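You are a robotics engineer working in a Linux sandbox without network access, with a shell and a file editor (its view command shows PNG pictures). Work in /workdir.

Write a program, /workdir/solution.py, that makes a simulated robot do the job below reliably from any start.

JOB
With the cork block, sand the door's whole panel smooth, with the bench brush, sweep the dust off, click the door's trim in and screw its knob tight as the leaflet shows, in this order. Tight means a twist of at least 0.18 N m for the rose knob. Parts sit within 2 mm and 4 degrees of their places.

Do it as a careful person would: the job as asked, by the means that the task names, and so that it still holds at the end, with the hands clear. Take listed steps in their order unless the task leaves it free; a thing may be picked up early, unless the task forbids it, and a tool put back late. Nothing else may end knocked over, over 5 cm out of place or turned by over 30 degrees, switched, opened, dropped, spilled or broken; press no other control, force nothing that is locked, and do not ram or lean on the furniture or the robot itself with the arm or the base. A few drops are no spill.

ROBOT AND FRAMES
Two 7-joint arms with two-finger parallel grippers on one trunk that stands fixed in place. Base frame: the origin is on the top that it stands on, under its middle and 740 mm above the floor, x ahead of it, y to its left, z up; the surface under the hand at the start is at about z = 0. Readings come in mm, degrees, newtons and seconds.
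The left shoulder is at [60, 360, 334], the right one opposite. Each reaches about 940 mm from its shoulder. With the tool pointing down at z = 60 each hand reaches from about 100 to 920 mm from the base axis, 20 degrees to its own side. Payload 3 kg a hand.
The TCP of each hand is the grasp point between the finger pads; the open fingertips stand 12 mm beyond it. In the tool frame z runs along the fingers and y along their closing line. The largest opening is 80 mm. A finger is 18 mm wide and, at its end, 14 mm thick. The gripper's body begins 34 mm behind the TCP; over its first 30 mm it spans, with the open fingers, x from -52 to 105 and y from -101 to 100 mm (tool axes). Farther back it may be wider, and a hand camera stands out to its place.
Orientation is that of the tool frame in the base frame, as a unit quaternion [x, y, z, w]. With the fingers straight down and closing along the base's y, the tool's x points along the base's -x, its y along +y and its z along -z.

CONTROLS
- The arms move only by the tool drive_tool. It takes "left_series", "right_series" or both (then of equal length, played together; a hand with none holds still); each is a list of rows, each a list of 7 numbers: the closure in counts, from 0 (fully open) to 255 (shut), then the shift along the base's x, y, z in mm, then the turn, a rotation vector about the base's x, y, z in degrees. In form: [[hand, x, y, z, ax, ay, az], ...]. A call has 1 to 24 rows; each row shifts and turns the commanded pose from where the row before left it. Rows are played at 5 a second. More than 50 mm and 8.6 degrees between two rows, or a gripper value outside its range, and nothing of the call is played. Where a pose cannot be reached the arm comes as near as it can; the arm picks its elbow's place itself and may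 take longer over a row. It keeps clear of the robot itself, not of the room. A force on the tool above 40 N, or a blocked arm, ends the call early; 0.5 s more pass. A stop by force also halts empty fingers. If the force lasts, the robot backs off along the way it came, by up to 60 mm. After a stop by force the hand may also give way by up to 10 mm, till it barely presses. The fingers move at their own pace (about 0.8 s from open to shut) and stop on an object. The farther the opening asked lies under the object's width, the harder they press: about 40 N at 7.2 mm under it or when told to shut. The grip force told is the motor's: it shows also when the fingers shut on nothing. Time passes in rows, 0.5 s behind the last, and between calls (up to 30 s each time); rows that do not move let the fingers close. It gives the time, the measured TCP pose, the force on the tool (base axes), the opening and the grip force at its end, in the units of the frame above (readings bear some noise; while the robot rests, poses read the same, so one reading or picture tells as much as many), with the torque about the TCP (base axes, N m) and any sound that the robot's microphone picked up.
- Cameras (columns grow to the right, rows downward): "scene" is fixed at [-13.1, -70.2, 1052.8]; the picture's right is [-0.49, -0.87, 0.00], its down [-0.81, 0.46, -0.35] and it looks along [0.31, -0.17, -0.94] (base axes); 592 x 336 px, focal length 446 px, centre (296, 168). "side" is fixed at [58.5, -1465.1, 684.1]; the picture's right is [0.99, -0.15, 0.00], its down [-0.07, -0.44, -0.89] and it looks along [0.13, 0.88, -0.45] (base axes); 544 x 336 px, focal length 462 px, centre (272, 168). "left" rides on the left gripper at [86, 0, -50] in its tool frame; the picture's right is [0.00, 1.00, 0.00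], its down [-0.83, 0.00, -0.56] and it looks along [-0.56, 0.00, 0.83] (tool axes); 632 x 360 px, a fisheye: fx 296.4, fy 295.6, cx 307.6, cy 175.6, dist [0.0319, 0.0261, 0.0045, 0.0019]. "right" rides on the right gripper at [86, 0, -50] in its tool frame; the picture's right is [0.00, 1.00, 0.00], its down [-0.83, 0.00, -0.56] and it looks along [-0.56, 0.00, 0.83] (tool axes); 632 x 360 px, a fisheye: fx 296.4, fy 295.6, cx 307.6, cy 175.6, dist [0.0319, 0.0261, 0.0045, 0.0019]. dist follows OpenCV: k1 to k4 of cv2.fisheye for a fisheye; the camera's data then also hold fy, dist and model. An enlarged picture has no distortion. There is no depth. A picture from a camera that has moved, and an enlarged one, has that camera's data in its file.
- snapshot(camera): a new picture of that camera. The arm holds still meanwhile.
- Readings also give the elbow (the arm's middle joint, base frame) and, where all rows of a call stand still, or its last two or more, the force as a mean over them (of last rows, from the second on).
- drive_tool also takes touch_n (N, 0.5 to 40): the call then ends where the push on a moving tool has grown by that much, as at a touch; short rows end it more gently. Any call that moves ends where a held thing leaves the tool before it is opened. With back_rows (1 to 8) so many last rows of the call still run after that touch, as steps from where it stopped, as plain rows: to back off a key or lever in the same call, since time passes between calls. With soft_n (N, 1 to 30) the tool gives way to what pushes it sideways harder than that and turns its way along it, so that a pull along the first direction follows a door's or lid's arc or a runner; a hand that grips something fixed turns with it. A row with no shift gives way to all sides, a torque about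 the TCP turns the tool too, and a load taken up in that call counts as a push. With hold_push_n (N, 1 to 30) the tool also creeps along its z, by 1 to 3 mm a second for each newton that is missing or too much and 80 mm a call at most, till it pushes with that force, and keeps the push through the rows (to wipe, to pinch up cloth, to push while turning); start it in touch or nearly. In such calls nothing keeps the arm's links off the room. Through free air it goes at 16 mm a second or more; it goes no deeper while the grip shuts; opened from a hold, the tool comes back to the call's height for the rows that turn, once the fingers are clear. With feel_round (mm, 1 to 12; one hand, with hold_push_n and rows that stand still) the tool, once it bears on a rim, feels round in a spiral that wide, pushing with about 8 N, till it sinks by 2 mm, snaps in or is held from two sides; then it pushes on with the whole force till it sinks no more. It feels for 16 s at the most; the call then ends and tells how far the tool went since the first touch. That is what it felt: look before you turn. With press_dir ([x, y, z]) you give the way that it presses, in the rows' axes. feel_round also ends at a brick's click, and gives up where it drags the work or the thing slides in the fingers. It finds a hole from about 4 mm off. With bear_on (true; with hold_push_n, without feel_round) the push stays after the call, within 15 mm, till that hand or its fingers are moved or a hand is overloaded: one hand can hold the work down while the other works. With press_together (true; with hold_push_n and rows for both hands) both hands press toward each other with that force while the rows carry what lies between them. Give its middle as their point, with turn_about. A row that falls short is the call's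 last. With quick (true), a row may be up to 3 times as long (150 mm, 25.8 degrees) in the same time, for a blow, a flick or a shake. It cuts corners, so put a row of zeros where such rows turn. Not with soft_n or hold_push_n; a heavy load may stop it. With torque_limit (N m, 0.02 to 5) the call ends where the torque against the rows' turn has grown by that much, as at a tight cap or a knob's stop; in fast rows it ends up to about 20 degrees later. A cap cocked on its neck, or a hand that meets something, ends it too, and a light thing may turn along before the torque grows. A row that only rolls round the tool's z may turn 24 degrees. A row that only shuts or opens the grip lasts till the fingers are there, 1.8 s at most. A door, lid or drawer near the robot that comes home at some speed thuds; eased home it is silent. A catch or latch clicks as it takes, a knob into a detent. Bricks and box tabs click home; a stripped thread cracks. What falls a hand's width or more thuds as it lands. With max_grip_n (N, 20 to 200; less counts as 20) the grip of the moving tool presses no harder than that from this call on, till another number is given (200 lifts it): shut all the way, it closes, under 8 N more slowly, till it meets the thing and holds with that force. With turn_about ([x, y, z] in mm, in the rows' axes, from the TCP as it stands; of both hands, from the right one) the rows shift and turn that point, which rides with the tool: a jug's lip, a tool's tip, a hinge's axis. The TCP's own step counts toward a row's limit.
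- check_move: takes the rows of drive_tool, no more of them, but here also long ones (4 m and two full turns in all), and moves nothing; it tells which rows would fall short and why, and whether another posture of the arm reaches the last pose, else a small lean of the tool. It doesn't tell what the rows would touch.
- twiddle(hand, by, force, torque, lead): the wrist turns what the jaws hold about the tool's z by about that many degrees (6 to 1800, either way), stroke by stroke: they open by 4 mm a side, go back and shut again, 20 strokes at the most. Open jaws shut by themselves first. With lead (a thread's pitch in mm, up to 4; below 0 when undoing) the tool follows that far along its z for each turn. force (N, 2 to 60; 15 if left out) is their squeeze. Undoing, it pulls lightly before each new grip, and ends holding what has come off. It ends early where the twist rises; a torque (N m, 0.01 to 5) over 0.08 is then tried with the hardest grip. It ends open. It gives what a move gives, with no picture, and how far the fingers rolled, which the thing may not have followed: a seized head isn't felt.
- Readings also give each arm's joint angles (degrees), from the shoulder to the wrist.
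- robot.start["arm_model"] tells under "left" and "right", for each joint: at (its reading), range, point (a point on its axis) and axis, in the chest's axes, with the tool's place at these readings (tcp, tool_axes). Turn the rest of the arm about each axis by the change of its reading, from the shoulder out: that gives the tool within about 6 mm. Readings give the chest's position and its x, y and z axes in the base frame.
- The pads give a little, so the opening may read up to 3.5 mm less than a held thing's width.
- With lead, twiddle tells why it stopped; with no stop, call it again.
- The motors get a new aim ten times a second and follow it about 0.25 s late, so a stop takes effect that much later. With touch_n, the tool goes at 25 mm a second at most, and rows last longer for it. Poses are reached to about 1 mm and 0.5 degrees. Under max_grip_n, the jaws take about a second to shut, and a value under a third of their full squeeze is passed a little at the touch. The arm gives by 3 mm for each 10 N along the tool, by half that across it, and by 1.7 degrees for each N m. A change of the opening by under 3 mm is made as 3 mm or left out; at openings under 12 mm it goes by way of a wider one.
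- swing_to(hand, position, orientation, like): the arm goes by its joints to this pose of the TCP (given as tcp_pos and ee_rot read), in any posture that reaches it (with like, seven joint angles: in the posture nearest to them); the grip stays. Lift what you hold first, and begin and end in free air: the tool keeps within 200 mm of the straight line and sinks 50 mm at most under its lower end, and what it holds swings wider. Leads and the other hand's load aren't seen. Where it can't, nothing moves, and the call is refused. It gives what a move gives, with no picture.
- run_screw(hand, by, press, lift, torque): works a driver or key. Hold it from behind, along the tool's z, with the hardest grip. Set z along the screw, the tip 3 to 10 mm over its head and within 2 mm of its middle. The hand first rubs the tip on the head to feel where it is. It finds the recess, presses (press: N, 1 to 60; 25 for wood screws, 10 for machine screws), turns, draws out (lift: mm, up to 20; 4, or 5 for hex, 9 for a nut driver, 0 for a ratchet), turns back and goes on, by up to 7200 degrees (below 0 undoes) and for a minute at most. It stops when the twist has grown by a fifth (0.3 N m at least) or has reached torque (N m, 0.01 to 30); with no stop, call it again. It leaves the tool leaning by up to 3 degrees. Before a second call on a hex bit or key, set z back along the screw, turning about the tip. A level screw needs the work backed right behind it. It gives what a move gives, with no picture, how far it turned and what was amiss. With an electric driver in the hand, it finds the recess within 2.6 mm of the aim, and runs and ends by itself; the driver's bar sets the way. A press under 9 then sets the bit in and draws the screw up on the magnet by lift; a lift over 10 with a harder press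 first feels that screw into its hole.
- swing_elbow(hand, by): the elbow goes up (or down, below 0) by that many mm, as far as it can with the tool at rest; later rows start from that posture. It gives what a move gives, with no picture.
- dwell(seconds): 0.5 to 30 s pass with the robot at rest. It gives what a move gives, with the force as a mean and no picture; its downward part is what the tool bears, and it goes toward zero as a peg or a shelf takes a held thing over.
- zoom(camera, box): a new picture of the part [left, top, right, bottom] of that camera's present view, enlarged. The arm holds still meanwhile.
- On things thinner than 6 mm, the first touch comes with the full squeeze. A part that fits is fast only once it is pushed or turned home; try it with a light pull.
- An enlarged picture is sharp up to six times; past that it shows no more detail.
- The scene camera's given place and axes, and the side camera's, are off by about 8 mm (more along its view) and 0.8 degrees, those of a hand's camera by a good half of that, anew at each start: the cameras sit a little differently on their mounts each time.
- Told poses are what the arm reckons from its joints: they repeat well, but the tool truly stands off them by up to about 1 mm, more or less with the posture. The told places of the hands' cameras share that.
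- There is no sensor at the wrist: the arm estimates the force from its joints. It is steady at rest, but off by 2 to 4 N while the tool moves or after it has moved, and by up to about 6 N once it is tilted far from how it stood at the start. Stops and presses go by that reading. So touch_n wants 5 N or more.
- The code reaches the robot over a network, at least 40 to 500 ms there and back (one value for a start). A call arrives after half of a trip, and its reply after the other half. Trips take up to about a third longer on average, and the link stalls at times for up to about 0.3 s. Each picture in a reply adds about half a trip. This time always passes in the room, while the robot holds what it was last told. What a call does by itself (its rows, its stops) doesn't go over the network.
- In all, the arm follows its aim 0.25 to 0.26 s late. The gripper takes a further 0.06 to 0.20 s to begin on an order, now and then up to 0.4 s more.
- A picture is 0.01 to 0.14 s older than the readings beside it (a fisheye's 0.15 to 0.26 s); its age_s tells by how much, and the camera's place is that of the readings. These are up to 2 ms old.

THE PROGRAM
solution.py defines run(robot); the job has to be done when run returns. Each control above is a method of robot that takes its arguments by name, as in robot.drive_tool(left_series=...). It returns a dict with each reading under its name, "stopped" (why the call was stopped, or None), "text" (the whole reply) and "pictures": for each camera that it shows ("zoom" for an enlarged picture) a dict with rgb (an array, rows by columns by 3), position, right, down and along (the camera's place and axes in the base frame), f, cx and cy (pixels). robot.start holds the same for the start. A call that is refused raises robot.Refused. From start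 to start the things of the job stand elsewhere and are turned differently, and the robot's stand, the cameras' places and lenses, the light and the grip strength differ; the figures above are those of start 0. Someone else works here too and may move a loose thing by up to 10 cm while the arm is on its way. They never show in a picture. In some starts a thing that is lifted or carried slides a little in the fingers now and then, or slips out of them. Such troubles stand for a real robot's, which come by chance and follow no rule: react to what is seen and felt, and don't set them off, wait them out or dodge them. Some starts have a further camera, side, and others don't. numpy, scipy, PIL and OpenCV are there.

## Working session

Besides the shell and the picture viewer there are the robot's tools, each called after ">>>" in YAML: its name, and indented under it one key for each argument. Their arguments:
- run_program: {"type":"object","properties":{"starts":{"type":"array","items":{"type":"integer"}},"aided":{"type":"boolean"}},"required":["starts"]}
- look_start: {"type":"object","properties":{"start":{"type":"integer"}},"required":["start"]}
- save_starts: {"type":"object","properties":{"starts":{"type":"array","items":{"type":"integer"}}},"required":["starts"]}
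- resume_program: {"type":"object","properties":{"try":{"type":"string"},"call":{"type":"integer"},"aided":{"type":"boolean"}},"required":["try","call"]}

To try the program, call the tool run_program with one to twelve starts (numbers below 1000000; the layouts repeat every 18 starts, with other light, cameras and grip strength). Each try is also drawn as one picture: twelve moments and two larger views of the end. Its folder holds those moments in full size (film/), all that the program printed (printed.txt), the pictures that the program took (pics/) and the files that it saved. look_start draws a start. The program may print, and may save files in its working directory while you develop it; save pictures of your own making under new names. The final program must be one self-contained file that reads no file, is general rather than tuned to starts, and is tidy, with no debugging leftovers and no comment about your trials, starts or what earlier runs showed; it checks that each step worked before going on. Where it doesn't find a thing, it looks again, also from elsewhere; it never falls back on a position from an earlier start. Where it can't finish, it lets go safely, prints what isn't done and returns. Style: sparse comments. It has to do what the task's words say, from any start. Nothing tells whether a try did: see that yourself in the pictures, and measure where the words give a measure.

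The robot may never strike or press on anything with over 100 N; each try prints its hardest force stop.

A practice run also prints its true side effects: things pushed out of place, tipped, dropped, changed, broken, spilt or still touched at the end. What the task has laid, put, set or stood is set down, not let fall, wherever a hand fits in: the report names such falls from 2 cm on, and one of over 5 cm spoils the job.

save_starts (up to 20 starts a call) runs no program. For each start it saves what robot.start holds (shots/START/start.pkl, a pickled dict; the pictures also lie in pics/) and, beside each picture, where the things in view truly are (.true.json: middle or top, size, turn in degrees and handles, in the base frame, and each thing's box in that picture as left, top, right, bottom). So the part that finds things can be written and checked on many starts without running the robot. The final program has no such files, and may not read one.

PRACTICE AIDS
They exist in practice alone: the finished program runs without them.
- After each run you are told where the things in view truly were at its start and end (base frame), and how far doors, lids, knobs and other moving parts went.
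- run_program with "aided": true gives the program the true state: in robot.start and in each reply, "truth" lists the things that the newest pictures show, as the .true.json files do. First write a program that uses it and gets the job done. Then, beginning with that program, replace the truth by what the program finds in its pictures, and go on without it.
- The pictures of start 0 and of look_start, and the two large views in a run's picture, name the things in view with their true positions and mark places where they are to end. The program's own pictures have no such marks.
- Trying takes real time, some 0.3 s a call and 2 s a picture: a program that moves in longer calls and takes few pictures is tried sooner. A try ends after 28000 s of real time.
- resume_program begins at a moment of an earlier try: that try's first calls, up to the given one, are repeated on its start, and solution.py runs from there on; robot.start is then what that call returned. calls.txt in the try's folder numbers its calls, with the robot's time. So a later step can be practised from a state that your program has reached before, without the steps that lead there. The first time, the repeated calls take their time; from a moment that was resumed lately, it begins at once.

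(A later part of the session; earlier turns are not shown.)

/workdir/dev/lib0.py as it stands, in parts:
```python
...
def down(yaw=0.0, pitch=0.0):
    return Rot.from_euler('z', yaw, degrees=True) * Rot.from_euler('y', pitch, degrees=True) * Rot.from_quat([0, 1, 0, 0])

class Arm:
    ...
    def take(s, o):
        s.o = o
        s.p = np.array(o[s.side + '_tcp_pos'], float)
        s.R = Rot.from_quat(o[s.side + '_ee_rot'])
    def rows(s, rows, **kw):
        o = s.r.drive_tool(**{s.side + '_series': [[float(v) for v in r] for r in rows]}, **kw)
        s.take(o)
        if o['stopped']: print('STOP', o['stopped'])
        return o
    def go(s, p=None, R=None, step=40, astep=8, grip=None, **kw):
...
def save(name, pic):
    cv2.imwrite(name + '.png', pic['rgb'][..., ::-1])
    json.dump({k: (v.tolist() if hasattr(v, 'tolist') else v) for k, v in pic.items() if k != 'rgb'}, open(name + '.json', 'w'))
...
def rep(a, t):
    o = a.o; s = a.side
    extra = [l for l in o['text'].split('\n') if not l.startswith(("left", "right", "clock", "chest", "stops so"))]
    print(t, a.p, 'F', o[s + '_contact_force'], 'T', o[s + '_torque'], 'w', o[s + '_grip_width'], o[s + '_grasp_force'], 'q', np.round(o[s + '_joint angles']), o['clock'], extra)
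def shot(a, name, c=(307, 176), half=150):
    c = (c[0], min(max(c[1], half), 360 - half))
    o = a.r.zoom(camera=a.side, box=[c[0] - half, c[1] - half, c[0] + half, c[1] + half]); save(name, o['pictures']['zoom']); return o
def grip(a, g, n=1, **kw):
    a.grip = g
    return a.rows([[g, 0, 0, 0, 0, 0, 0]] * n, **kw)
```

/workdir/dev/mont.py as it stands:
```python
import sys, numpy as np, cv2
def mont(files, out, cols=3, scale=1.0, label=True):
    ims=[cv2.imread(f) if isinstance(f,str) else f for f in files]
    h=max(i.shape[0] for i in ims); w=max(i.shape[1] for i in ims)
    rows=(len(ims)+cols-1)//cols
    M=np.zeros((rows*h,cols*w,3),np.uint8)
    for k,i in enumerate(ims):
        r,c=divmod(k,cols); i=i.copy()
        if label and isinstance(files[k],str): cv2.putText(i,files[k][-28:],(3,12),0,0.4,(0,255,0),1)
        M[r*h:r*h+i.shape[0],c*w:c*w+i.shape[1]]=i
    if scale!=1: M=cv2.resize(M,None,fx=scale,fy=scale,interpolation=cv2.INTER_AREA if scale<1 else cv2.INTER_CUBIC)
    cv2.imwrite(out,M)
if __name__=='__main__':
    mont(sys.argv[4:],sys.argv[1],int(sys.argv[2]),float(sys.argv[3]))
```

```bash
cd /workdir; d=$(ls -d runs/* | tail -1); cat $d/printed.txt | sed 's/ T \[[^]]*\]//' | cut -c1-330;  python3 dev/mont.py dev/m1.png 6 0.5 $d/{r1,r2,l1,l2}{h,in,out}.png
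```

```text
down [358.   30.6  18.4] F [-0.4, 1.3, 1.9] w 49.9 0.0 q [ 41.  24.   5. 145. -11.  11.  61.] 7.9 []
grip [358.   30.6  18.3] F [-0.3, 1.4, 2.0] w 29.0 39.7 q [ 41.  24.   5. 145. -11.  11.  61.] 8.9 []
hover [ 261.  -171.2   58.3] F [0.5, 0.7, 0.0] w 29.0 40.0 q [ 56.  31.  12. 122. -14.  29.  78.] 14.4 []
  dz [ 260.8 -173.2   48.8] F [-0.4, 0.3, 0.1] w 29.0 40.4 q [ 56.  32.  12. 122. -14.  28.  79.] 17.0 []
  dz [ 261.  -173.    47.9] F [-1.2, 2.6, 4.3] w 29.0 39.8 q [ 56.  32.  12. 122. -14.  28.  79.] 17.8 []
  dz [ 261.  -172.9   47.9] F [-0.4, 1.0, 2.8] w 29.0 40.1 q [ 56.  32.  12. 122. -14.  28.  79.] 18.6 []
  dz [ 261.  -172.9   47.9] F [-0.7, 2.3, 5.2] w 29.0 40.2 q [ 56.  32.  12. 122. -14.  28.  79.] 19.4 []
  dz [ 261.  -172.9   47.8] F [-1.2, 3.5, 7.5] w 29.0 39.7 q [ 56.  32.  12. 122. -14.  27.  79.] 20.1 []
  dz [ 261.  -172.9   47.8] F [-1.6, 4.8, 10.0] w 29.0 39.7 q [ 56.  32.  12. 122. -14.  27.  79.] 20.9 []
  dz [ 261.  -172.8   47.7] F [-2.2, 5.9, 12.3] w 29.0 40.0 q [ 56.  32.  12. 122. -14.  27.  79.] 21.7 []
  dz [ 261.  -172.8   47.7] F [-2.4, 7.1, 14.7] w 29.0 39.7 q [ 56.  32.  12. 122. -14.  27.  79.] 22.5 []
  dz [ 261.1 -172.7   47.6] F [-2.8, 8.4, 17.2] w 29.0 40.3 q [ 56.  32.  12. 122. -14.  27.  79.] 23.3 []
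  dz [ 261.1 -172.7   47.6] F [-2.9, 8.5, 17.3] w 29.0 40.2 q [ 56.  32.  12. 122. -14.  27.  79.] 24.1 []
  dz [ 261.1 -172.6   47.5] F [-3.4, 9.5, 19.6] w 29.0 40.1 q [ 56.  32.  12. 122. -14.  27.  79.] 24.9 []
  dz [ 261.1 -172.6   47.1] F [-4.6, 11.6, 21.8] w 29.0 40.1 q [ 56.  32.  12. 122. -14.  27.  79.] 25.7 []
  dz [ 261.1 -172.5   46.9] F [-5.5, 12.3, 24.4] w 29.0 40.1 q [ 56.  32.  12. 122. -14.  27.  79.] 26.5 []
  dz [ 261.1 -172.4   46.6] F [-5.8, 13.4, 26.6] w 29.0 40.7 q [ 56.  32.  12. 122. -14.  27.  79.] 27.3 []
[('corner rose', [261.0, -172.0, 36.0], -90.0, 0), ('rose knob', [409.0, -561.0, 33.0], -90.0, 0)]
down [448.6  72.4  17.6] F [0.5, 2.1, 0.7] w 49.9 0.0 q [ 34.  28.   2. 138.  -3.  14.  70.] 36.3 []
grip [448.1  72.6  17.7] F [2.0, 1.5, 0.9] w 29.0 40.2 q [ 34.  28.   2. 138.  -3.  14.  70.] 37.8 []
hover [ 274.5 -368.4   91.7] F [0.0, 1.6, 1.2] w 29.0 40.1 q [ 39.  76.  64.  65. -65.  73.  99.] 46.7 []
feel [ 272.7 -375.9   47.6] F [0.0, 0.4, 8.3] w 29.0 40.6 q [ 58.  65.  25.  63. -27.  58.  86.] 69.2 ['the left tool went since the first touch: [0.9, -0.3, 0.0]']
[('corner rose', [261.0, -172.0, 36.0], -90.0, 0), ('corner rose', [272.0, -376.0, 40.0], -89.0, 0), ('rose knob', [409.0, -561.0, 33.0], -90.0, 0)]
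STOP stopped in row 3 (left hand): the force on the tool passed its limit at 40 N (the readings are from after the stop); the commanded pose is now the measured one
STOP stopped in row 1 (left hand): the force on the tool passed its limit at 40 N (the readings are from after the stop); the commanded pose is now the measured one
down [334.7 -20.2  24.6] F [-0.8, 0.8, 3.3] w 35.0 0.0 q [ 29.  28.  20. 140. -32.  15.  80.] 79.1 ['stopped in row 1 (left hand): the force on the tool passed its limit at 40 N (the readings are from after the stop); the commanded pose is now the measured one']
grip [334.7 -20.3  24.6] F [0.2, 1.6, 1.0] w 12.7 39.6 q [ 29.  28.  20. 140. -32.  16.  80.] 80.4 []
hover [ 260.9 -284.4   58.5] F [0.9, 0.8, 1.3] w 4.8 39.8 q [ 40.  53.  39.  94. -42.  49.   6.] 86.9 []
  dz [ 261.9 -285.2   55.4] F [0.6, 10.5, 33.2] w 4.8 39.8 q [ 40.  53.  38.  94. -42.  48.   7.] 90.3 []
[('corner rose', [261.0, -172.0, 36.0], -90.0, 0), ('corner rose', [287.0, -309.0, 40.0], -92.0, 0), ('long beading strip', [261.0, -287.0, 36.0], -90.0, 1), ('rose knob', [409.0, -561.0, 33.0], -90.0, 0)]
down [420.8 -59.8  17.9] F [1.5, 0.5, -0.4] w 34.8 0.1 q [ 27.  36.  20. 123. -29.  25.  67.] 99.0 []
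grip [420.9 -59.8  17.9] F [1.6, 0.5, -0.5] w 13.2 40.2 q [ 27.  36.  20. 123. -29.  25.  67.] 100.2 []
hover [ 410.6 -282.6   58.3] F [0.1, 1.2, 0.6] w 12.7 39.8 q [ 35.  61.  37.  77. -40.  55. -10.] 106.8 []
feel [ 410.6 -283.    49. ] F [-1.0, 5.3, 12.5] w 12.7 39.7 q [ 37.  62.  36.  74. -38.  57. -12.] 126.1 ['the left tool went since the first touch: [0.0, -0.1, -1.1]']
[('corner rose', [261.0, -172.0, 36.0], -90.0, 0), ('corner rose', [287.0, -309.0, 40.0], -92.0, 0), ('long beading strip', [409.0, -284.0, 34.0], -90.0, 0), ('long beading strip', [261.0, -287.0, 36.0], -90.0, 1), ('rose knob', [409.0, -561.0, 33.0], -90.0, 0)]
```

View /workdir/dev/m1.png

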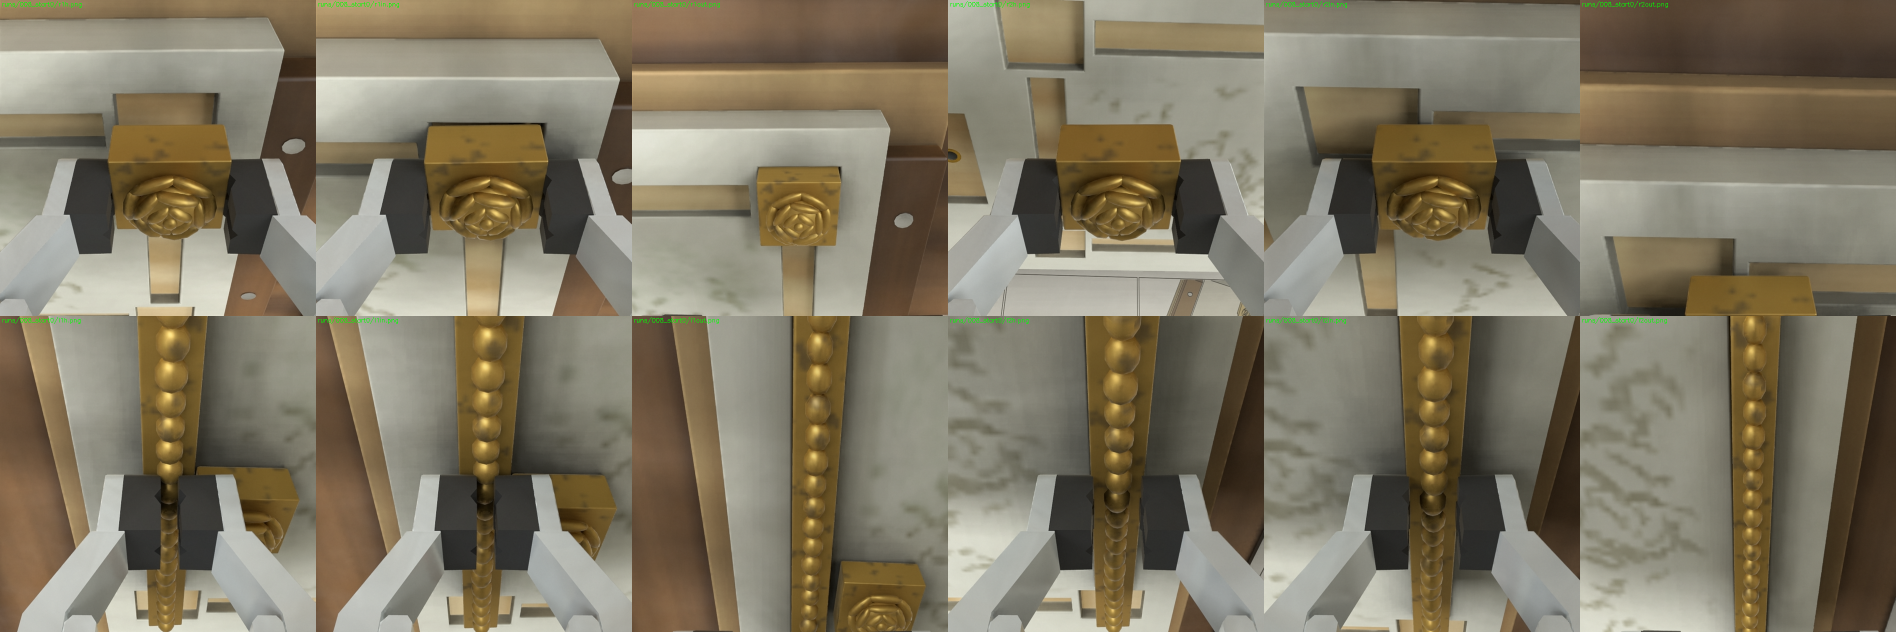

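```bash
cd /workdir; cat dev/lib0.py > solution.py; cat >> solution.py <<'E'
def tr(o): return [(x['name'][:6], x['centre'], x['yaw'], x['tilt']) for x in o['truth'] if 25 < x['centre'][2] < 70 and 'door' not in x['name'] and x['centre'][1] > -480]
def run(robot):
    a = Arm(robot, 'right'); l = Arm(robot, 'left')
    l.go([420, 380, 380])
    a.go([380, -400, 200], down(0, 20))
    for pos, yaw, tgt, tilt, mode in [((358, 31), 5, (261, -396), 28, 0), ((448, 72), 31, (261, -172), 20, 1), ((345, 103), 29, (409, -396), 0, 2)]:
        zg = 6 + 12 * np.cos(np.radians(tilt)) + 9 * np.sin(np.radians(tilt)) - (1 if tilt else 0)
        g0 = 110
        R = down(yaw, tilt)
        a.go([pos[0], pos[1], 110], R, grip=g0)
        a.go([pos[0] + .5, pos[1] + .5, zg + 6], R); a.go([pos[0] + .5, pos[1] + .5, zg], R); rep(a, 'down')
        grip(a, 255, 1); rep(a, 'grip'); dz = a.p[2]
        a.go([pos[0], pos[1], 100])
        R = down(0, tilt); t = np.array([tgt[0] + .7, tgt[1] + .7, 30 + dz])
        a.go([t[0], t[1], 100], R); a.go(t + [0, 0, 10], R); print('err', a.p - t)
        for i in range(2):
            a.take(robot.dwell(seconds=1)); print(' dwell', a.p - t)
        for i in range(4):
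            a.rows([[255, 0, 0, 0, 0, 0, 0]]); print(' zero', a.p - t)
        for i in range(3):
            a.go(t + [0, 0, 10], R); print(' go', a.p - t, (a.R * R.inv()).as_rotvec(degrees=True))
        a.go(t + [0, 0, 2], R); print(' low', a.p - t)
        for i in range(4):
            e = t + [0, 0, 2] - a.p
            a.rows([[255, e[0], e[1], 5, 0, 0, 0], [255, 0, 0, 0, 0, 0, 0], [255, 0, 0, e[2] - 5, 0, 0, 0]]); print(' hop', a.p - t)
        shot(a, f'h{mode}', (307, 250), 110)
        if mode == 0:
            for i in range(14):
                o = a.rows([[255, 0, 0, -1, 0, 0, 0]]); rep(a, '  dz'); print(tr(o))
                if o['right_contact_force'][2] > 28 or o['stopped']: break
        elif mode == 1:
            for f in (8, 15, 22, 30):
                o = a.rows([[255, 0, 0, 0, 0, 0, 0]] * 6, hold_push_n=f, press_dir=[0, 0, -1]); rep(a, 'push'); print(tr(o))
        else:
            o = a.rows([[255, 0, 0, 0, 0, 0, 0]] * 6, hold_push_n=28, press_dir=[0, 0, -1], feel_round=2); rep(a, 'feel'); print(tr(o), list(o.keys()))
        shot(a, f'i{mode}', (307, 250), 110)
        for i in range(6):
            o = a.rows([[255, 0, 0, 3, 0, 0, 0]]); rep(a, '  up'); print(tr(o))
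            if o['right_contact_force'][2] < -8 or o['stopped']: break
        grip(a, g0); o = a.go([t[0], t[1], 110]); print(tr(o))
E
```

```text
(no output)
```

>>> run_program:
  starts: [0]
  aided: true

```text
start 0: the program ran to its end; ended at 117 s after 103 calls; force stops 0; side effects: none; picture: runs/009_start0/film.png
truly, at the start (base frame, mm): cork block middle [285.0, -575.0, 20.0], turned 10.0 degrees; rough door paint middle [335.0, -284.0, 31.0], turned -90.0 degrees; bench brush middle [218.0, -677.0, 25.0], turned -18.0 degrees; door dust middle [335.0, -284.0, 31.0], turned -90.0 degrees; leaf backplate middle [346.0, -671.0, 6.0], turned -82.0 degrees; corner rose middle [345.0, 103.0, 10.0], turned -61.0 degrees; corner rose middle [358.0, 31.0, 10.0], turned -85.0 degrees; corner rose middle [562.0, 47.0, 10.0], turned -117.0 degrees; corner rose middle [448.0, 72.0, 10.0], turned -59.0 degrees; long beading strip middle [421.0, -60.0, 8.0], turned -3.0 degrees; long beading strip middle [334.0, -18.0, 8.0], turned 4.0 degrees; short beading strip middle [261.0, 24.0, 8.0], turned -86.0 degrees; short beading strip middle [233.0, 80.0, 8.0], turned -64.0 degrees; rose knob middle [409.0, -561.0, 33.0], turned -90.0 degrees; door leaflet middle [585.0, -343.0, 133.0], turned -92.0 degrees; knob holder middle [409.0, -561.0, 13.0], turned -90.0 degrees
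truly, at the end (base frame, mm): cork block middle [285.0, -575.0, 20.0], turned 10.0 degrees; rough door paint middle [335.0, -284.0, 31.0], turned -90.0 degrees; bench brush middle [218.0, -677.0, 25.0], turned -18.0 degrees; door dust middle [335.0, -284.0, 31.0], turned -90.0 degrees; leaf backplate middle [346.0, -671.0, 6.0], turned -82.0 degrees; corner rose middle [409.0, -396.0, 35.0], turned -90.0 degrees; corner rose middle [261.0, -396.0, 36.0], turned -90.0 degrees; corner rose middle [562.0, 47.0, 10.0], turned -117.0 degrees; corner rose middle [261.0, -172.0, 35.0], turned -90.0 degrees; long beading strip middle [421.0, -60.0, 8.0], turned -3.0 degrees; long beading strip middle [334.0, -18.0, 8.0], turned 4.0 degrees; short beading strip middle [261.0, 24.0, 8.0], turned -86.0 degrees; short beading strip middle [233.0, 80.0, 8.0], turned -64.0 degrees; rose knob middle [409.0, -561.0, 33.0], turned -90.0 degrees; door leaflet middle [585.0, -343.0, 133.0], turned -92.0 degrees; knob holder middle [409.0, -561.0, 13.0], turned -90.0 degrees
, 0)]
  up [ 260.7 -171.8   45.1] F [4.1, -4.6, -14.8] T [0.2, -0.25, -0.19] w 29.0 39.9 q [ 10.   8.  29. 166.  20.  25.  20.] 81.5 []
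[('corner', [261.0, -396.0, 36.0], -90.0, 0), ('corner', [261.0, -172.0, 35.0], -90.0, 0)]
[('corner', [261.0, -396.0, 36.0], -90.0, 0), ('corner', [261.0, -172.0, 35.0], -90.0, 0)]
down [344.6 103.5  17.4] F [2.1, -1.6, 2.3] T [0.36, -0.01, -0.01] w 46.1 0.0 q [ 36.  36.  20. 125. -29.  24.  50.] 88.6 []
grip [345.6 103.1  17.5] F [1.0, -2.0, 1.1] T [0.31, -0.24, -0.16] w 29.0 39.8 q [ 35.  36.  20. 125. -29.  24.  50.] 89.8 []
err [-1.1 -0.6 10.1]
 dwell [-1.1 -0.6 10.1]
 dwell [-1.1 -0.6 10.1]
 zero [-1.1 -0.6 10.1]
 zero [-1.1 -0.6 10.1]
 zero [-1.1 -0.6 10.1]
 zero [-1.1 -0.6 10.1]
 go [ 0.5 -0.5 10.2] [-0.2 -0.5 -0.5]
 go [0.3 0.  9.9] [0.1 0.1 0.1]
 go [ 0.2 -0.1  9.8] [0.1 0.1 0.1]
 low [-0.6  0.   2.6]
 hop [-0.9  0.1  1.6]
 hop [1.4 0.7 2.6]
 hop [-0.9 -0.6  1.4]
 hop [ 0.6 -0.3  2.1]
STOP stopped in row 6 (right hand): it sank and bears again, or is held from two sides; the commanded pose is now the measured one
feel [ 409.9 -396.1   42.4] F [2.0, -3.8, 1.5] T [0.37, -0.14, -0.34] w 29.0 40.4 q [-12.  12.   4. 163.  -8.   5.   0.] 113.8 ['the right tool went since the first touch: [-0.5, -0.1, -0.8]', 'heard: snap', 'stopped in row 6 (right hand): it sank and bears again, or is held from two sides; the commanded pose is now the measured one']
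[('corner', [409.0, -396.0, 35.0], -90.0, 0), ('corner', [261.0, -396.0, 36.0], -90.0, 0), ('corner', [261.0, -172.0, 35.0], -90.0, 0)] ['stopped', 'text', 'clock', 'left_tcp_pos', 'left_ee_rot', 'left_contact_force', 'left_mean force', 'left_torque', 'left_grip_width', 'left_grasp_force', 'left_joint angles', 'left_elbow', 'right_tcp_pos', 'right_ee_rot', 'right_contact_force', 'right_mean force', 'right_torque', 'right_grip_width', 'right_grasp_force', 'right_joint angles', 'right_elbow', "right joints allow a turn about the tool's z of", 'the right tool went since the first touch', 'chest position', 'chest axes', 'heard', 'stopped in row 6 (right hand)', 'truth', 'pictures']
  up [ 409.9 -396.1   42.5] F [4.4, -4.1, -8.3] T [0.37, -0.19, -0.34] w 29.0 40.0 q [-12.  12.   4. 163.  -8.   5.   0.] 114.7 []
[('corner', [409.0, -396.0, 35.0], -90.0, 0), ('corner', [261.0, -396.0, 36.0], -90.0, 0), ('corner', [261.0, -172.0, 35.0], -90.0, 0)]
[('corner', [409.0, -396.0, 35.0], -90.0, 0), ('corner', [261.0, -396.0, 36.0], -90.0, 0), ('corner', [261.0, -172.0, 35.0], -90.0, 0)]
```

```bash
cd /workdir; d=$(ls -d runs/* | tail -1); cat $d/printed.txt | sed 's/ T \[[^]]*\]//; s/ q \[[^]]*\]//' | cut -c1-230 | head -110;  python3 dev/mont.py dev/m1.png 6 0.5 $d/{h,i}?.png
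```

```text
down [358.6  31.5  19.4] F [2.8, -1.8, 1.6] w 46.1 0.0 10.2 []
grip [358.5  31.3  19.2] F [1.7, -1.3, 0.7] w 29.0 40.2 11.4 []
err [ 1.1 -0.1 10.5]
 dwell [ 0.8 -0.2 10.2]
 dwell [ 0.9 -0.2 10.2]
 zero [ 0.8 -0.2 10.2]
 zero [ 0.8 -0.2 10.2]
 zero [ 0.8 -0.2 10.2]
 zero [ 0.9 -0.2 10.2]
 go [-0.1  0.3 10.1] [-0.2  0.2  0.1]
 go [ 0.9 -0.2 10.1] [ 0.4 -0.1  0. ]
 go [-0.4 -0.5 10.1] [-0.1  0.2  0. ]
 low [0.  0.3 3. ]
 hop [-0.5  0.3  2.8]
 hop [ 0.1 -0.1 -0.2]
 hop [0.  0.1 2.6]
 hop [ 0.  -0.1  2.3]
  dz [ 261.5 -395.5   50.1] F [2.0, -1.9, 2.9] w 28.8 39.9 31.5 []
[('corner', [261.0, -396.0, 37.0], -90.0, 0)]
  dz [ 261.5 -395.5   49.3] F [1.3, -1.9, 3.3] w 28.8 39.9 32.3 []
[('corner', [261.0, -396.0, 36.0], -90.0, 0)]
  dz [ 261.6 -395.5   49.2] F [0.2, -1.8, 6.1] w 28.8 39.6 33.1 []
[('corner', [261.0, -396.0, 36.0], -90.0, 0)]
  dz [ 261.7 -395.6   49.1] F [-0.7, -1.8, 10.8] w 28.8 39.7 33.9 []
[('corner', [261.0, -396.0, 36.0], -90.0, 0)]
  dz [ 261.8 -395.6   49.1] F [-1.6, -1.7, 14.7] w 28.8 39.7 34.7 []
[('corner', [261.0, -396.0, 36.0], -90.0, 0)]
  dz [ 261.8 -395.7   49. ] F [-2.4, -1.6, 18.6] w 28.8 40.1 35.5 []
[('corner', [262.0, -396.0, 36.0], -90.0, 0)]
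  dz [ 261.7 -395.9   47.7] F [-3.5, -1.2, 19.4] w 28.8 39.6 36.2 ['heard: snap']
[('corner', [261.0, -396.0, 35.0], -90.0, 0)]
  dz [ 261.7 -395.9   47.7] F [-3.3, -0.7, 22.9] w 28.8 40.0 37.0 []
[('corner', [261.0, -396.0, 35.0], -90.0, 0)]
  dz [ 261.7 -395.9   47.7] F [-4.5, -0.6, 27.0] w 28.8 40.0 37.8 []
[('corner', [261.0, -396.0, 35.0], -90.0, 0)]
  dz [ 261.7 -395.9   47.7] F [-5.5, -0.5, 31.0] w 28.8 39.9 38.6 []
[('corner', [261.0, -396.0, 35.0], -90.0, 0)]
  up [ 261.7 -395.9   47.7] F [-2.7, -0.7, 18.6] w 28.8 40.3 39.6 []
[('corner', [261.0, -396.0, 35.0], -90.0, 0)]
  up [ 261.6 -395.9   47.7] F [-0.2, -1.0, 6.9] w 28.8 40.1 40.4 []
[('corner', [261.0, -396.0, 35.0], -90.0, 0)]
  up [ 261.6 -395.9   47.7] F [2.9, -1.4, -5.3] w 28.8 39.8 41.2 []
[('corner', [261.0, -396.0, 35.0], -90.0, 0)]
  up [ 261.3 -395.7   53.2] F [3.2, -1.3, -1.2] w 28.8 39.7 42.0 ['heard: pop']
[('corner', [261.0, -396.0, 40.0], -90.0, 0)]
  up [ 261.5 -395.7   55.8] F [2.5, -0.8, -0.3] w 28.8 40.3 42.8 []
[('corner', [261.0, -396.0, 43.0], -90.0, 0)]
  up [ 261.4 -395.7   58.5] F [1.9, -1.6, -1.3] w 28.8 39.8 43.6 []
[('corner', [261.0, -396.0, 46.0], -90.0, 0)]
[('corner', [261.0, -396.0, 36.0], -90.0, 0)]
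down [448.   72.2  19.8] F [-0.3, -4.0, 1.9] w 45.6 0.1 50.7 []
grip [448.1  72.5  20. ] F [0.3, -3.8, 1.6] w 29.0 39.6 51.7 []
err [ 0.7  0.6 10.2]
 dwell [0.4 0.8 9.9]
 dwell [0.4 0.8 9.9]
 zero [0.4 0.8 9.9]
 zero [0.4 0.8 9.9]
 zero [0.4 0.8 9.9]
 zero [0.4 0.8 9.9]
 go [ 0.9 -0.7  9.7] [-0.2  0.3  0.3]
 go [-0.4 -0.4  9.5] [-0.  -0.4 -0.2]
 go [ 0.6  0.7 10.6] [ 0.3 -0.1  0.3]
 low [-0.5  0.2  2.3]
 hop [ 0.1 -0.2  1.6]
 hop [ 0.  -0.2  2.1]
 hop [-0.1  0.   1.8]
 hop [-0.4  0.1  2.3]
push [ 261.3 -171.3   45.6] F [-2.1, -3.2, 16.6] w 29.0 40.2 72.9 ['heard: snap']
[('corner', [261.0, -396.0, 36.0], -90.0, 0), ('corner', [262.0, -172.0, 36.0], -90.0, 1)]
push [ 260.8 -171.8   45.2] F [-6.1, -6.7, 13.7] w 29.0 39.5 74.7 []
[('corner', [261.0, -396.0, 36.0], -90.0, 0), ('corner', [261.0, -172.0, 35.0], -90.0, 0)]
push [ 260.8 -171.8   45.2] F [-8.2, -7.3, 21.5] w 29.0 39.6 76.4 []
[('corner', [261.0, -396.0, 36.0], -90.0, 0), ('corner', [261.0, -172.0, 35.0], -90.0, 0)]
push [ 260.8 -171.8   45.1] F [-10.2, -7.7, 28.8] w 29.0 40.0 78.2 []
[('corner', [261.0, -396.0, 36.0], -90.0, 0), ('corner', [261.0, -172.0, 35.0], -90.0, 0)]
  up [ 260.7 -171.8   45.1] F [-7.3, -7.8, 22.7] w 29.0 39.5 79.2 []
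[('corner', [261.0, -396.0, 36.0], -90.0, 0), ('corner', [261.0, -172.0, 35.0], -90.0, 0)]
  up [ 260.7 -171.8   45.1] F [-2.2, -6.5, 6.6] w 29.0 40.5 80.0 []
[('corner', [261.0, -396.0, 36.0], -90.0, 0), ('corner', [261.0, -172.0, 35.0], -90.0, 0)]
  up [ 260.7 -171.8   45.1] F [0.4, -5.5, -2.6] w 29.0 40.2 80.8 []
[('corner', [261.0, -396.0, 36.0], -90.0, 0), ('corner', [261.0, -172.0, 35.0], -90.0, 0)]
  up [ 260.7 -171.8   45.1] F [4.1, -4.6, -14.8] w 29.0 39.9 81.5 []
[('corner', [261.0, -396.0, 36.0], -90.0, 0), ('corner', [261.0, -172.0, 35.0], -90.0, 0)]
[('corner', [261.0, -396.0, 36.0], -90.0, 0), ('corner', [261.0, -172.0, 35.0], -90.0, 0)]
down [344.6 103.5  17.4] F [2.1, -1.6, 2.3] w 46.1 0.0 88.6 []
grip [345.6 103.1  17.5] F [1.0, -2.0, 1.1] w 29.0 39.8 89.8 []
err [-1.1 -0.6 10.1]
 dwell [-1.1 -0.6 10.1]
 dwell [-1.1 -0.6 10.1]
 zero [-1.1 -0.6 10.1]
 zero [-1.1 -0.6 10.1]
 zero [-1.1 -0.6 10.1]
 zero [-1.1 -0.6 10.1]
 go [ 0.5 -0.5 10.2] [-0.2 -0.5 -0.5]
 go [0.3 0.  9.9] [0.1 0.1 0.1]
 go [ 0.2 -0.1  9.8] [0.1 0.1 0.1]
 low [-0.6  0.   2.6]
 hop [-0.9  0.1  1.6]
 hop [1.4 0.7 2.6]
 hop [-0.9 -0.6  1.4]
 hop [ 0.6 -0.3  2.1]
STOP stopped in row 6 (right hand): it sank and bears again, or is held from two sides; the commanded pose is now the measured one
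feel [ 409.9 -396.1   42.4] F [2.0, -3.8, 1.5] w 29.0 40.4 113.8 ['the right tool went since the first touch: [-0.5, -0.1, -0.8]', 'heard: snap', 'stopped in row 6 (right hand): it sank and bears again, or is held from two sides; 
[('corner', [409.0, -396.0, 35.0], -90.0, 0), ('corner', [261.0, -396.0, 36.0], -90.0, 0), ('corner', [261.0, -172.0, 35.0], -90.0, 0)] ['stopped', 'text', 'clock', 'left_tcp_pos', 'left_ee_rot', 'left_contact_force', 'left_mean f
  up [ 409.9 -396.1   42.5] F [4.4, -4.1, -8.3] w 29.0 40.0 114.7 []
[('corner', [409.0, -396.0, 35.0], -90.0, 0), ('corner', [261.0, -396.0, 36.0], -90.0, 0), ('corner', [261.0, -172.0, 35.0], -90.0, 0)]
[('corner', [409.0, -396.0, 35.0], -90.0, 0), ('corner', [261.0, -396.0, 36.0], -90.0, 0), ('corner', [261.0, -172.0, 35.0], -90.0, 0)]
```

View /workdir/dev/m1.png

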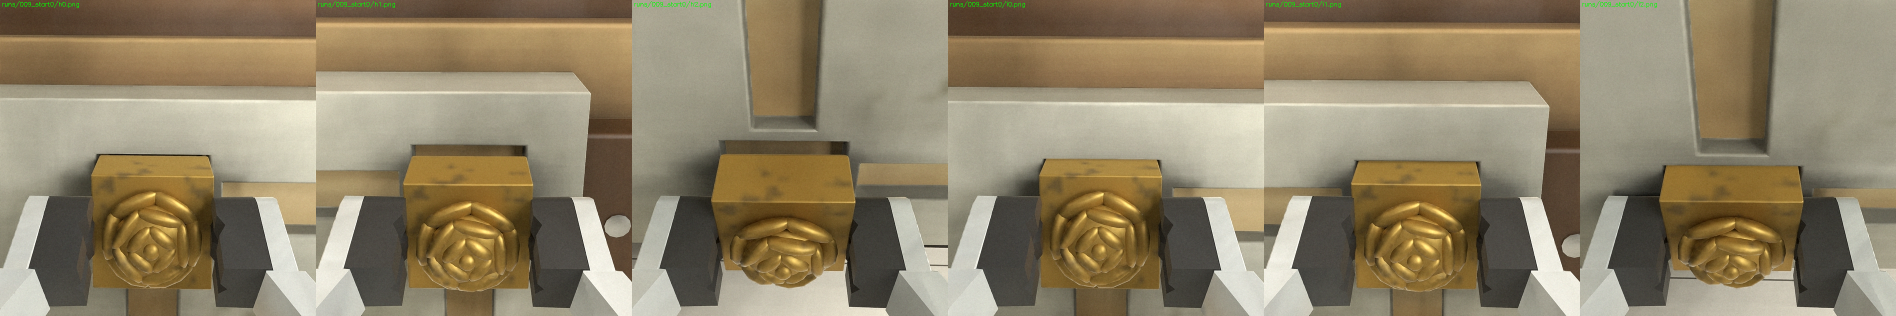

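```bash
cd /workdir; cat dev/lib0.py > solution.py; cat >> solution.py <<'E'
def tr(o, n): return [(x['centre'], x['yaw'], x['tilt']) for x in o['truth'] if n in x['name']]
Z = [0, 0, 0, 0, 0, 0]
def put(a, pos, yaw, tgt, tyaw, tilt, g0, nm, h):
    zg = 3 + 12 * np.cos(np.radians(tilt)) + 9 * np.sin(np.radians(tilt)) - (1 if tilt else 0)
    R = down(yaw, tilt)
    a.go([pos[0], pos[1], 110], R, grip=g0)
    a.go([pos[0] + .5, pos[1] + .5, zg + 6], R); a.go([pos[0] + .5, pos[1] + .5, zg], R); rep(a, 'down')
    grip(a, 255, 1); rep(a, 'grip'); dz = a.p[2]; ex = a.p[0] - pos[0] - .5
    a.go([pos[0], pos[1], 75])
    R = down(tyaw, tilt); t = np.array([tgt[0] + .6, tgt[1] + .6, 30 + dz])
    a.go([t[0], t[1], 75], R); a.go(t + [0, 0, 10], R); shot(a, nm + 'h', (307, 180), 180 if 'strip' in nm else 130); o = a.go(t + [0, 0, 6], R); print(tr(o, nm), a.p - t)
    o = a.go(t + [0, 0, 1.5], R); print(tr(o, nm), a.p - t)
    o = a.go(t + [0, 0, -5], R, step=1.5, touch_n=6); rep(a, 'in'); print(tr(o, nm), a.p - t)
    if a.p[2] - t[2] > -1.5:
        o = a.rows([[255, *Z]] * 3, hold_push_n=9, press_dir=[0, 0, -1], feel_round=2.5); rep(a, 'feel'); print(tr(o, nm), a.p - t)
    grip(a, g0); o = a.go(t + [0, 0, 25]); print('released', tr(o, nm))
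    grip(a, 255); a.go(t + [0, 0, h - 3.7 + 1], step=10)
    for f in (12, 20, 28):
        o = a.rows([[255, *Z]] * 8, hold_push_n=f, press_dir=[0, 0, -1]); rep(a, 'push'); print(tr(o, nm))
    a.go(t + [0, 0, 50])
def run(robot):
    a = Arm(robot, 'right'); l = Arm(robot, 'left')
    put(a, (233, 80), 26, (335, -396), 0, 20, 175, 'short beading strip', 16)
    a.go([350, -500, 130], down(0, 20))
    put(a, (346, -671), 8, (335, -447), 0, 20, 120, 'plate', 11)
    R = down(); a.go([400, -561, 120], down(0, 10), grip=90); shot(a, 'k0', (307, 200), 110)
    a.go([409.5, -560.5, 80], R); shot(a, 'k1', (307, 250), 110)
    a.go([409.5, -560.5, 54], R); a.go([409.5, -560.5, 48], R); rep(a, 'kdown')
    grip(a, 255); rep(a, 'kgrip'); o = a.go([409.5, -560.5, 86], step=15); rep(a, 'klift'); print(tr(o, 'rose knob'))
    shot(a, 'k2', (307, 230), 130)
    o = robot.zoom(camera='side', box=[310, 160, 400, 250]); save('k3', o['pictures']['zoom'])
    o = robot.zoom(camera='side', box=[280, 90, 440, 250]); save('k4', o['pictures']['zoom'])
    t = np.array([335.6, -446.5, 35 + 40.])
    a.go(t + [0, 0, 11], R); o = a.go(t + [0, 0, 8], R); rep(a, 'over'); print(tr(o, 'rose knob')); shot(a, 'k5', (307, 230), 130)
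    o = a.go(t + [0, 0, 2], R); rep(a, 'over'); print(tr(o, 'rose knob'))
    o = a.go(t + [0, 0, -16], R, step=2, touch_n=6); rep(a, 'in'); print(tr(o, 'rose knob'))
E
```

```text
(no output)
```

>>> resume_program:
  try: "009_start0"
  call: 103
  aided: true

```text
start 0: the program ran to its end; ended at 189 s after 56 calls; force stops 2, the hardest at 40 N; side effects: door knob is still touched; picture: runs/010_start0/film.png
truly, at the start (base frame, mm): cork block middle [285.0, -575.0, 20.0], turned 10.0 degrees; rough door paint middle [335.0, -284.0, 31.0], turned -90.0 degrees; bench brush middle [218.0, -677.0, 25.0], turned -18.0 degrees; door dust middle [335.0, -284.0, 31.0], turned -90.0 degrees; leaf backplate middle [346.0, -671.0, 6.0], turned -82.0 degrees; corner rose middle [345.0, 103.0, 10.0], turned -61.0 degrees; corner rose middle [358.0, 31.0, 10.0], turned -85.0 degrees; corner rose middle [562.0, 47.0, 10.0], turned -117.0 degrees; corner rose middle [448.0, 72.0, 10.0], turned -59.0 degrees; long beading strip middle [421.0, -60.0, 8.0], turned -3.0 degrees; long beading strip middle [334.0, -18.0, 8.0], turned 4.0 degrees; short beading strip middle [261.0, 24.0, 8.0], turned -86.0 degrees; short beading strip middle [233.0, 80.0, 8.0], turned -64.0 degrees; rose knob middle [409.0, -561.0, 33.0], turned -90.0 degrees; door leaflet middle [585.0, -343.0, 133.0], turned -92.0 degrees; knob holder middle [409.0, -561.0, 13.0], turned -90.0 degrees
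truly, at the end (base frame, mm): cork block middle [285.0, -575.0, 20.0], turned 10.0 degrees; rough door paint middle [335.0, -284.0, 31.0], turned -90.0 degrees; bench brush middle [218.0, -677.0, 25.0], turned -18.0 degrees; door dust middle [335.0, -284.0, 31.0], turned -90.0 degrees; leaf backplate middle [335.0, -447.0, 31.0], turned -90.0 degrees; corner rose middle [409.0, -396.0, 35.0], turned -90.0 degrees; corner rose middle [261.0, -396.0, 36.0], turned -90.0 degrees; corner rose middle [562.0, 47.0, 10.0], turned -117.0 degrees; corner rose middle [261.0, -172.0, 35.0], turned -90.0 degrees; long beading strip middle [421.0, -60.0, 8.0], turned -3.0 degrees; long beading strip middle [334.0, -18.0, 8.0], turned 4.0 degrees; short beading strip middle [261.0, 24.0, 8.0], turned -86.0 degrees; short beading strip middle [335.0, -396.0, 33.0], turned -90.0 degrees; rose knob middle [335.0, -447.0, 49.0], turned -90.0 degrees; knob holder middle [409.0, -561.0, 13.0], turned -90.0 degrees; door leaflet middle [585.0, -343.0, 133.0], turned -92.0 degrees
3.8, 2.0] T [0.4, -0.04, -0.33] w 26.9 40.0 q [-36.  25.  -8. 140. -24.  30. -28.] 155.3 []
[([335.0, -447.0, 41.0], -90.0, 0)] [-0.3 -0.2  5.9]
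[([335.0, -447.0, 37.0], -90.0, 0)] [ 0.  -0.3  1.8]
STOP stopped in row 5 (right hand): the force on the tool passed its limit at 40 N (the readings are from after the stop); the commanded pose is now the measured one
in [ 335.6 -446.5   44.7] F [1.0, -3.6, 2.5] T [0.28, -0.19, -0.18] w 26.9 39.6 q [-21.   9.   4. 162. -12.  30.  -5.] 162.2 ['stopped in row 5 (right hand): the force on the tool passed its limit at 40 N (the readings are from after the stop); the commanded pose is now the measured one']
[([335.0, -447.0, 33.0], -90.0, 0)] [ 0.  -0.1 -2.5]
released [([335.0, -447.0, 31.0], -90.0, 0)]
push [ 336.3 -447.1   50.5] F [0.4, -3.3, 9.6] T [0.44, -0.03, -0.11] w 0.0 27.5 q [-21.   8.   4. 162. -12.  31.  -5.] 168.4 []
[([335.0, -447.0, 30.0], -90.0, 0)]
push [ 336.3 -447.1   50.4] F [-2.8, -2.3, 19.8] T [0.43, -0.02, -0.12] w 0.0 27.8 q [-21.   8.   4. 162. -12.  31.  -5.] 170.6 []
[([335.0, -447.0, 30.0], -90.0, 0)]
push [ 336.3 -447.1   50.4] F [-3.1, -3.8, 26.1] T [0.45, -0.04, -0.1] w 0.0 27.9 q [-21.   8.   4. 162. -12.  30.  -5.] 172.8 []
[([335.0, -447.0, 30.0], -90.0, 0)]
kdown [ 410.2 -560.5   49.5] F [0.7, -2.9, 3.4] T [0.34, -0.15, -0.22] w 51.6 0.2 q [-29.  15.  -0. 154.   2.  11. -31.] 178.1 []
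kgrip [ 410.  -561.1   48.7] F [0.0, -3.6, 2.3] T [0.27, -0.21, -0.06] w 29.8 39.9 q [-28.  15.  -1. 154.   1.  11. -30.] 179.8 []
klift [ 408.6 -560.    86.1] F [1.4, -2.3, -3.2] T [0.25, 0.12, -0.14] w 29.8 39.2 q [-28.   8.  -2. 156.   0.  17. -30.] 180.9 []
[([408.0, -560.0, 71.0], -90.0, 0)]
over [ 336.4 -446.4   83. ] F [1.4, -2.4, 1.6] T [0.32, -0.07, -0.2] w 29.8 40.9 q [ 92.  42. -86. 168.  81.  42. -70.] 186.1 []
[([336.0, -446.0, 67.0], -90.0, 0)]
over [ 335.5 -446.8   77.2] F [0.5, -0.6, 2.2] T [0.13, -0.13, -0.14] w 29.8 40.1 q [ 90.  41. -83. 167.  82.  41. -70.] 187.0 []
[([335.0, -447.0, 61.0], -90.0, 0)]
STOP stopped in row 8 (right hand): the force on the tool passed its limit at 40 N (the readings are from after the stop); the commanded pose is now the measured one
in [ 335.4 -446.9   64.9] F [0.3, -3.5, 2.1] T [0.22, -0.34, 0.01] w 29.8 39.7 q [ 86.  41. -78. 166.  85.  40. -72.] 189.2 ['stopped in row 8 (right hand): the force on the tool passed its limit at 40 N (the readings are from after the stop); the commanded pose is now the measured one']
[([335.0, -447.0, 49.0], -90.0, 0)]
```

```bash
cd /workdir; d=$(ls -d runs/* | tail -1); cat $d/printed.txt | sed 's/ T \[[^]]*\]//' | cut -c1-260 | head -30;  python3 dev/mont.py dev/m1.png 4 0.7 $d/*h.png $d/k?.png; tail -1 $d/calls.txt
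```

```text
down [233.5  79.5  16.4] F [3.0, -0.7, 1.7] w 25.0 0.0 q [ 31.  35.  32. 129. -11.  37.  44.] 122.3 []
grip [233.6  79.4  16.5] F [2.1, -1.5, 2.1] w 13.0 39.9 q [ 31.  35.  32. 129. -11.  37.  44.] 123.3 []
[([261.0, 24.0, 8.0], -86.0, 0), ([335.0, -396.0, 42.0], -90.0, 0)] [ 0.4 -0.1  6.9]
[([261.0, 24.0, 8.0], -86.0, 0), ([335.0, -396.0, 37.0], -90.0, 0)] [ 0.3 -0.2  1.1]
STOP stopped in row 4 (right hand): the force on the tool changed by as much as was asked; the commanded pose now lies on the row's line, as far along as the tool got
in [ 335.7 -395.5   45.4] F [2.7, -2.1, 2.9] w 13.0 40.0 q [-19.   8.  11. 163.  -9.  29.   0.] 133.0 ["stopped in row 4 (right hand): the force on the tool changed by as much as was asked; the commanded pose now lies on the row's line, as far along as the too
[([261.0, 24.0, 8.0], -86.0, 0), ([335.0, -396.0, 34.0], -90.0, 0)] [ 0.1 -0.1 -1.1]
STOP stopped in row 3 (right hand): it sank and bears again, or is held from two sides; the commanded pose is now the measured one
feel [ 335.8 -396.3   45.5] F [2.2, -2.2, 6.1] w 13.0 39.8 q [-19.   8.  11. 163.  -8.  29.  -1.] 137.8 ['the right tool went since the first touch: [-0.1, -0.6, 0.1]', 'stopped in row 3 (right hand): it sank and bears again, or is held from two sides; the com
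[([261.0, 24.0, 8.0], -86.0, 0), ([335.0, -396.0, 34.0], -90.0, 0)] [ 0.2 -0.9 -1. ]
released [([261.0, 24.0, 8.0], -86.0, 0), ([335.0, -396.0, 34.0], -90.0, 0)]
push [ 336.6 -395.7   56.7] F [0.1, -1.8, 9.9] w 0.0 31.1 q [-19.   5.  11. 164.  -6.  31.  -2.] 143.9 []
[([261.0, 24.0, 8.0], -86.0, 0), ([335.0, -396.0, 34.0], -90.0, 1)]
push [ 336.  -395.7   55.5] F [-5.0, -1.1, 21.0] w 0.0 30.7 q [-19.   5.  11. 164.  -6.  31.  -2.] 146.1 ['heard: snap']
[([261.0, 24.0, 8.0], -86.0, 0), ([335.0, -396.0, 33.0], -90.0, 0)]
push [ 336.  -395.7   55.4] F [-6.9, -0.9, 28.1] w 0.0 31.4 q [-19.   5.  11. 164.  -6.  31.  -2.] 148.3 []
[([261.0, 24.0, 8.0], -86.0, 0), ([335.0, -396.0, 33.0], -90.0, 0)]
down [ 346.8 -669.6   17.1] F [1.1, -3.8, 1.9] w 42.5 0.0 q [-36.  25.  -8. 140. -24.  30. -28.] 154.2 []
grip [ 346.8 -669.6   17.2] F [1.1, -3.8, 2.0] w 26.9 40.0 q [-36.  25.  -8. 140. -24.  30. -28.] 155.3 []
[([335.0, -447.0, 41.0], -90.0, 0)] [-0.3 -0.2  5.9]
[([335.0, -447.0, 37.0], -90.0, 0)] [ 0.  -0.3  1.8]
STOP stopped in row 5 (right hand): the force on the tool passed its limit at 40 N (the readings are from after the stop); the commanded pose is now the measured one
in [ 335.6 -446.5   44.7] F [1.0, -3.6, 2.5] w 26.9 39.6 q [-21.   9.   4. 162. -12.  30.  -5.] 162.2 ['stopped in row 5 (right hand): the force on the tool passed its limit at 40 N (the readings are from after the stop); the commanded pose is now the measured
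[([335.0, -447.0, 33.0], -90.0, 0)] [ 0.  -0.1 -2.5]
released [([335.0, -447.0, 31.0], -90.0, 0)]
push [ 336.3 -447.1   50.5] F [0.4, -3.3, 9.6] w 0.0 27.5 q [-21.   8.   4. 162. -12.  31.  -5.] 168.4 []
[([335.0, -447.0, 30.0], -90.0, 0)]
push [ 336.3 -447.1   50.4] F [-2.8, -2.3, 19.8] w 0.0 27.8 q [-21.   8.   4. 162. -12.  31.  -5.] 170.6 []
[([335.0, -447.0, 30.0], -90.0, 0)]
push [ 336.3 -447.1   50.4] F [-3.1, -3.8, 26.1] w 0.0 27.9 q [-21.   8.   4. 162. -12.  30.  -5.] 172.8 []
159 189.2 s drive_tool
```

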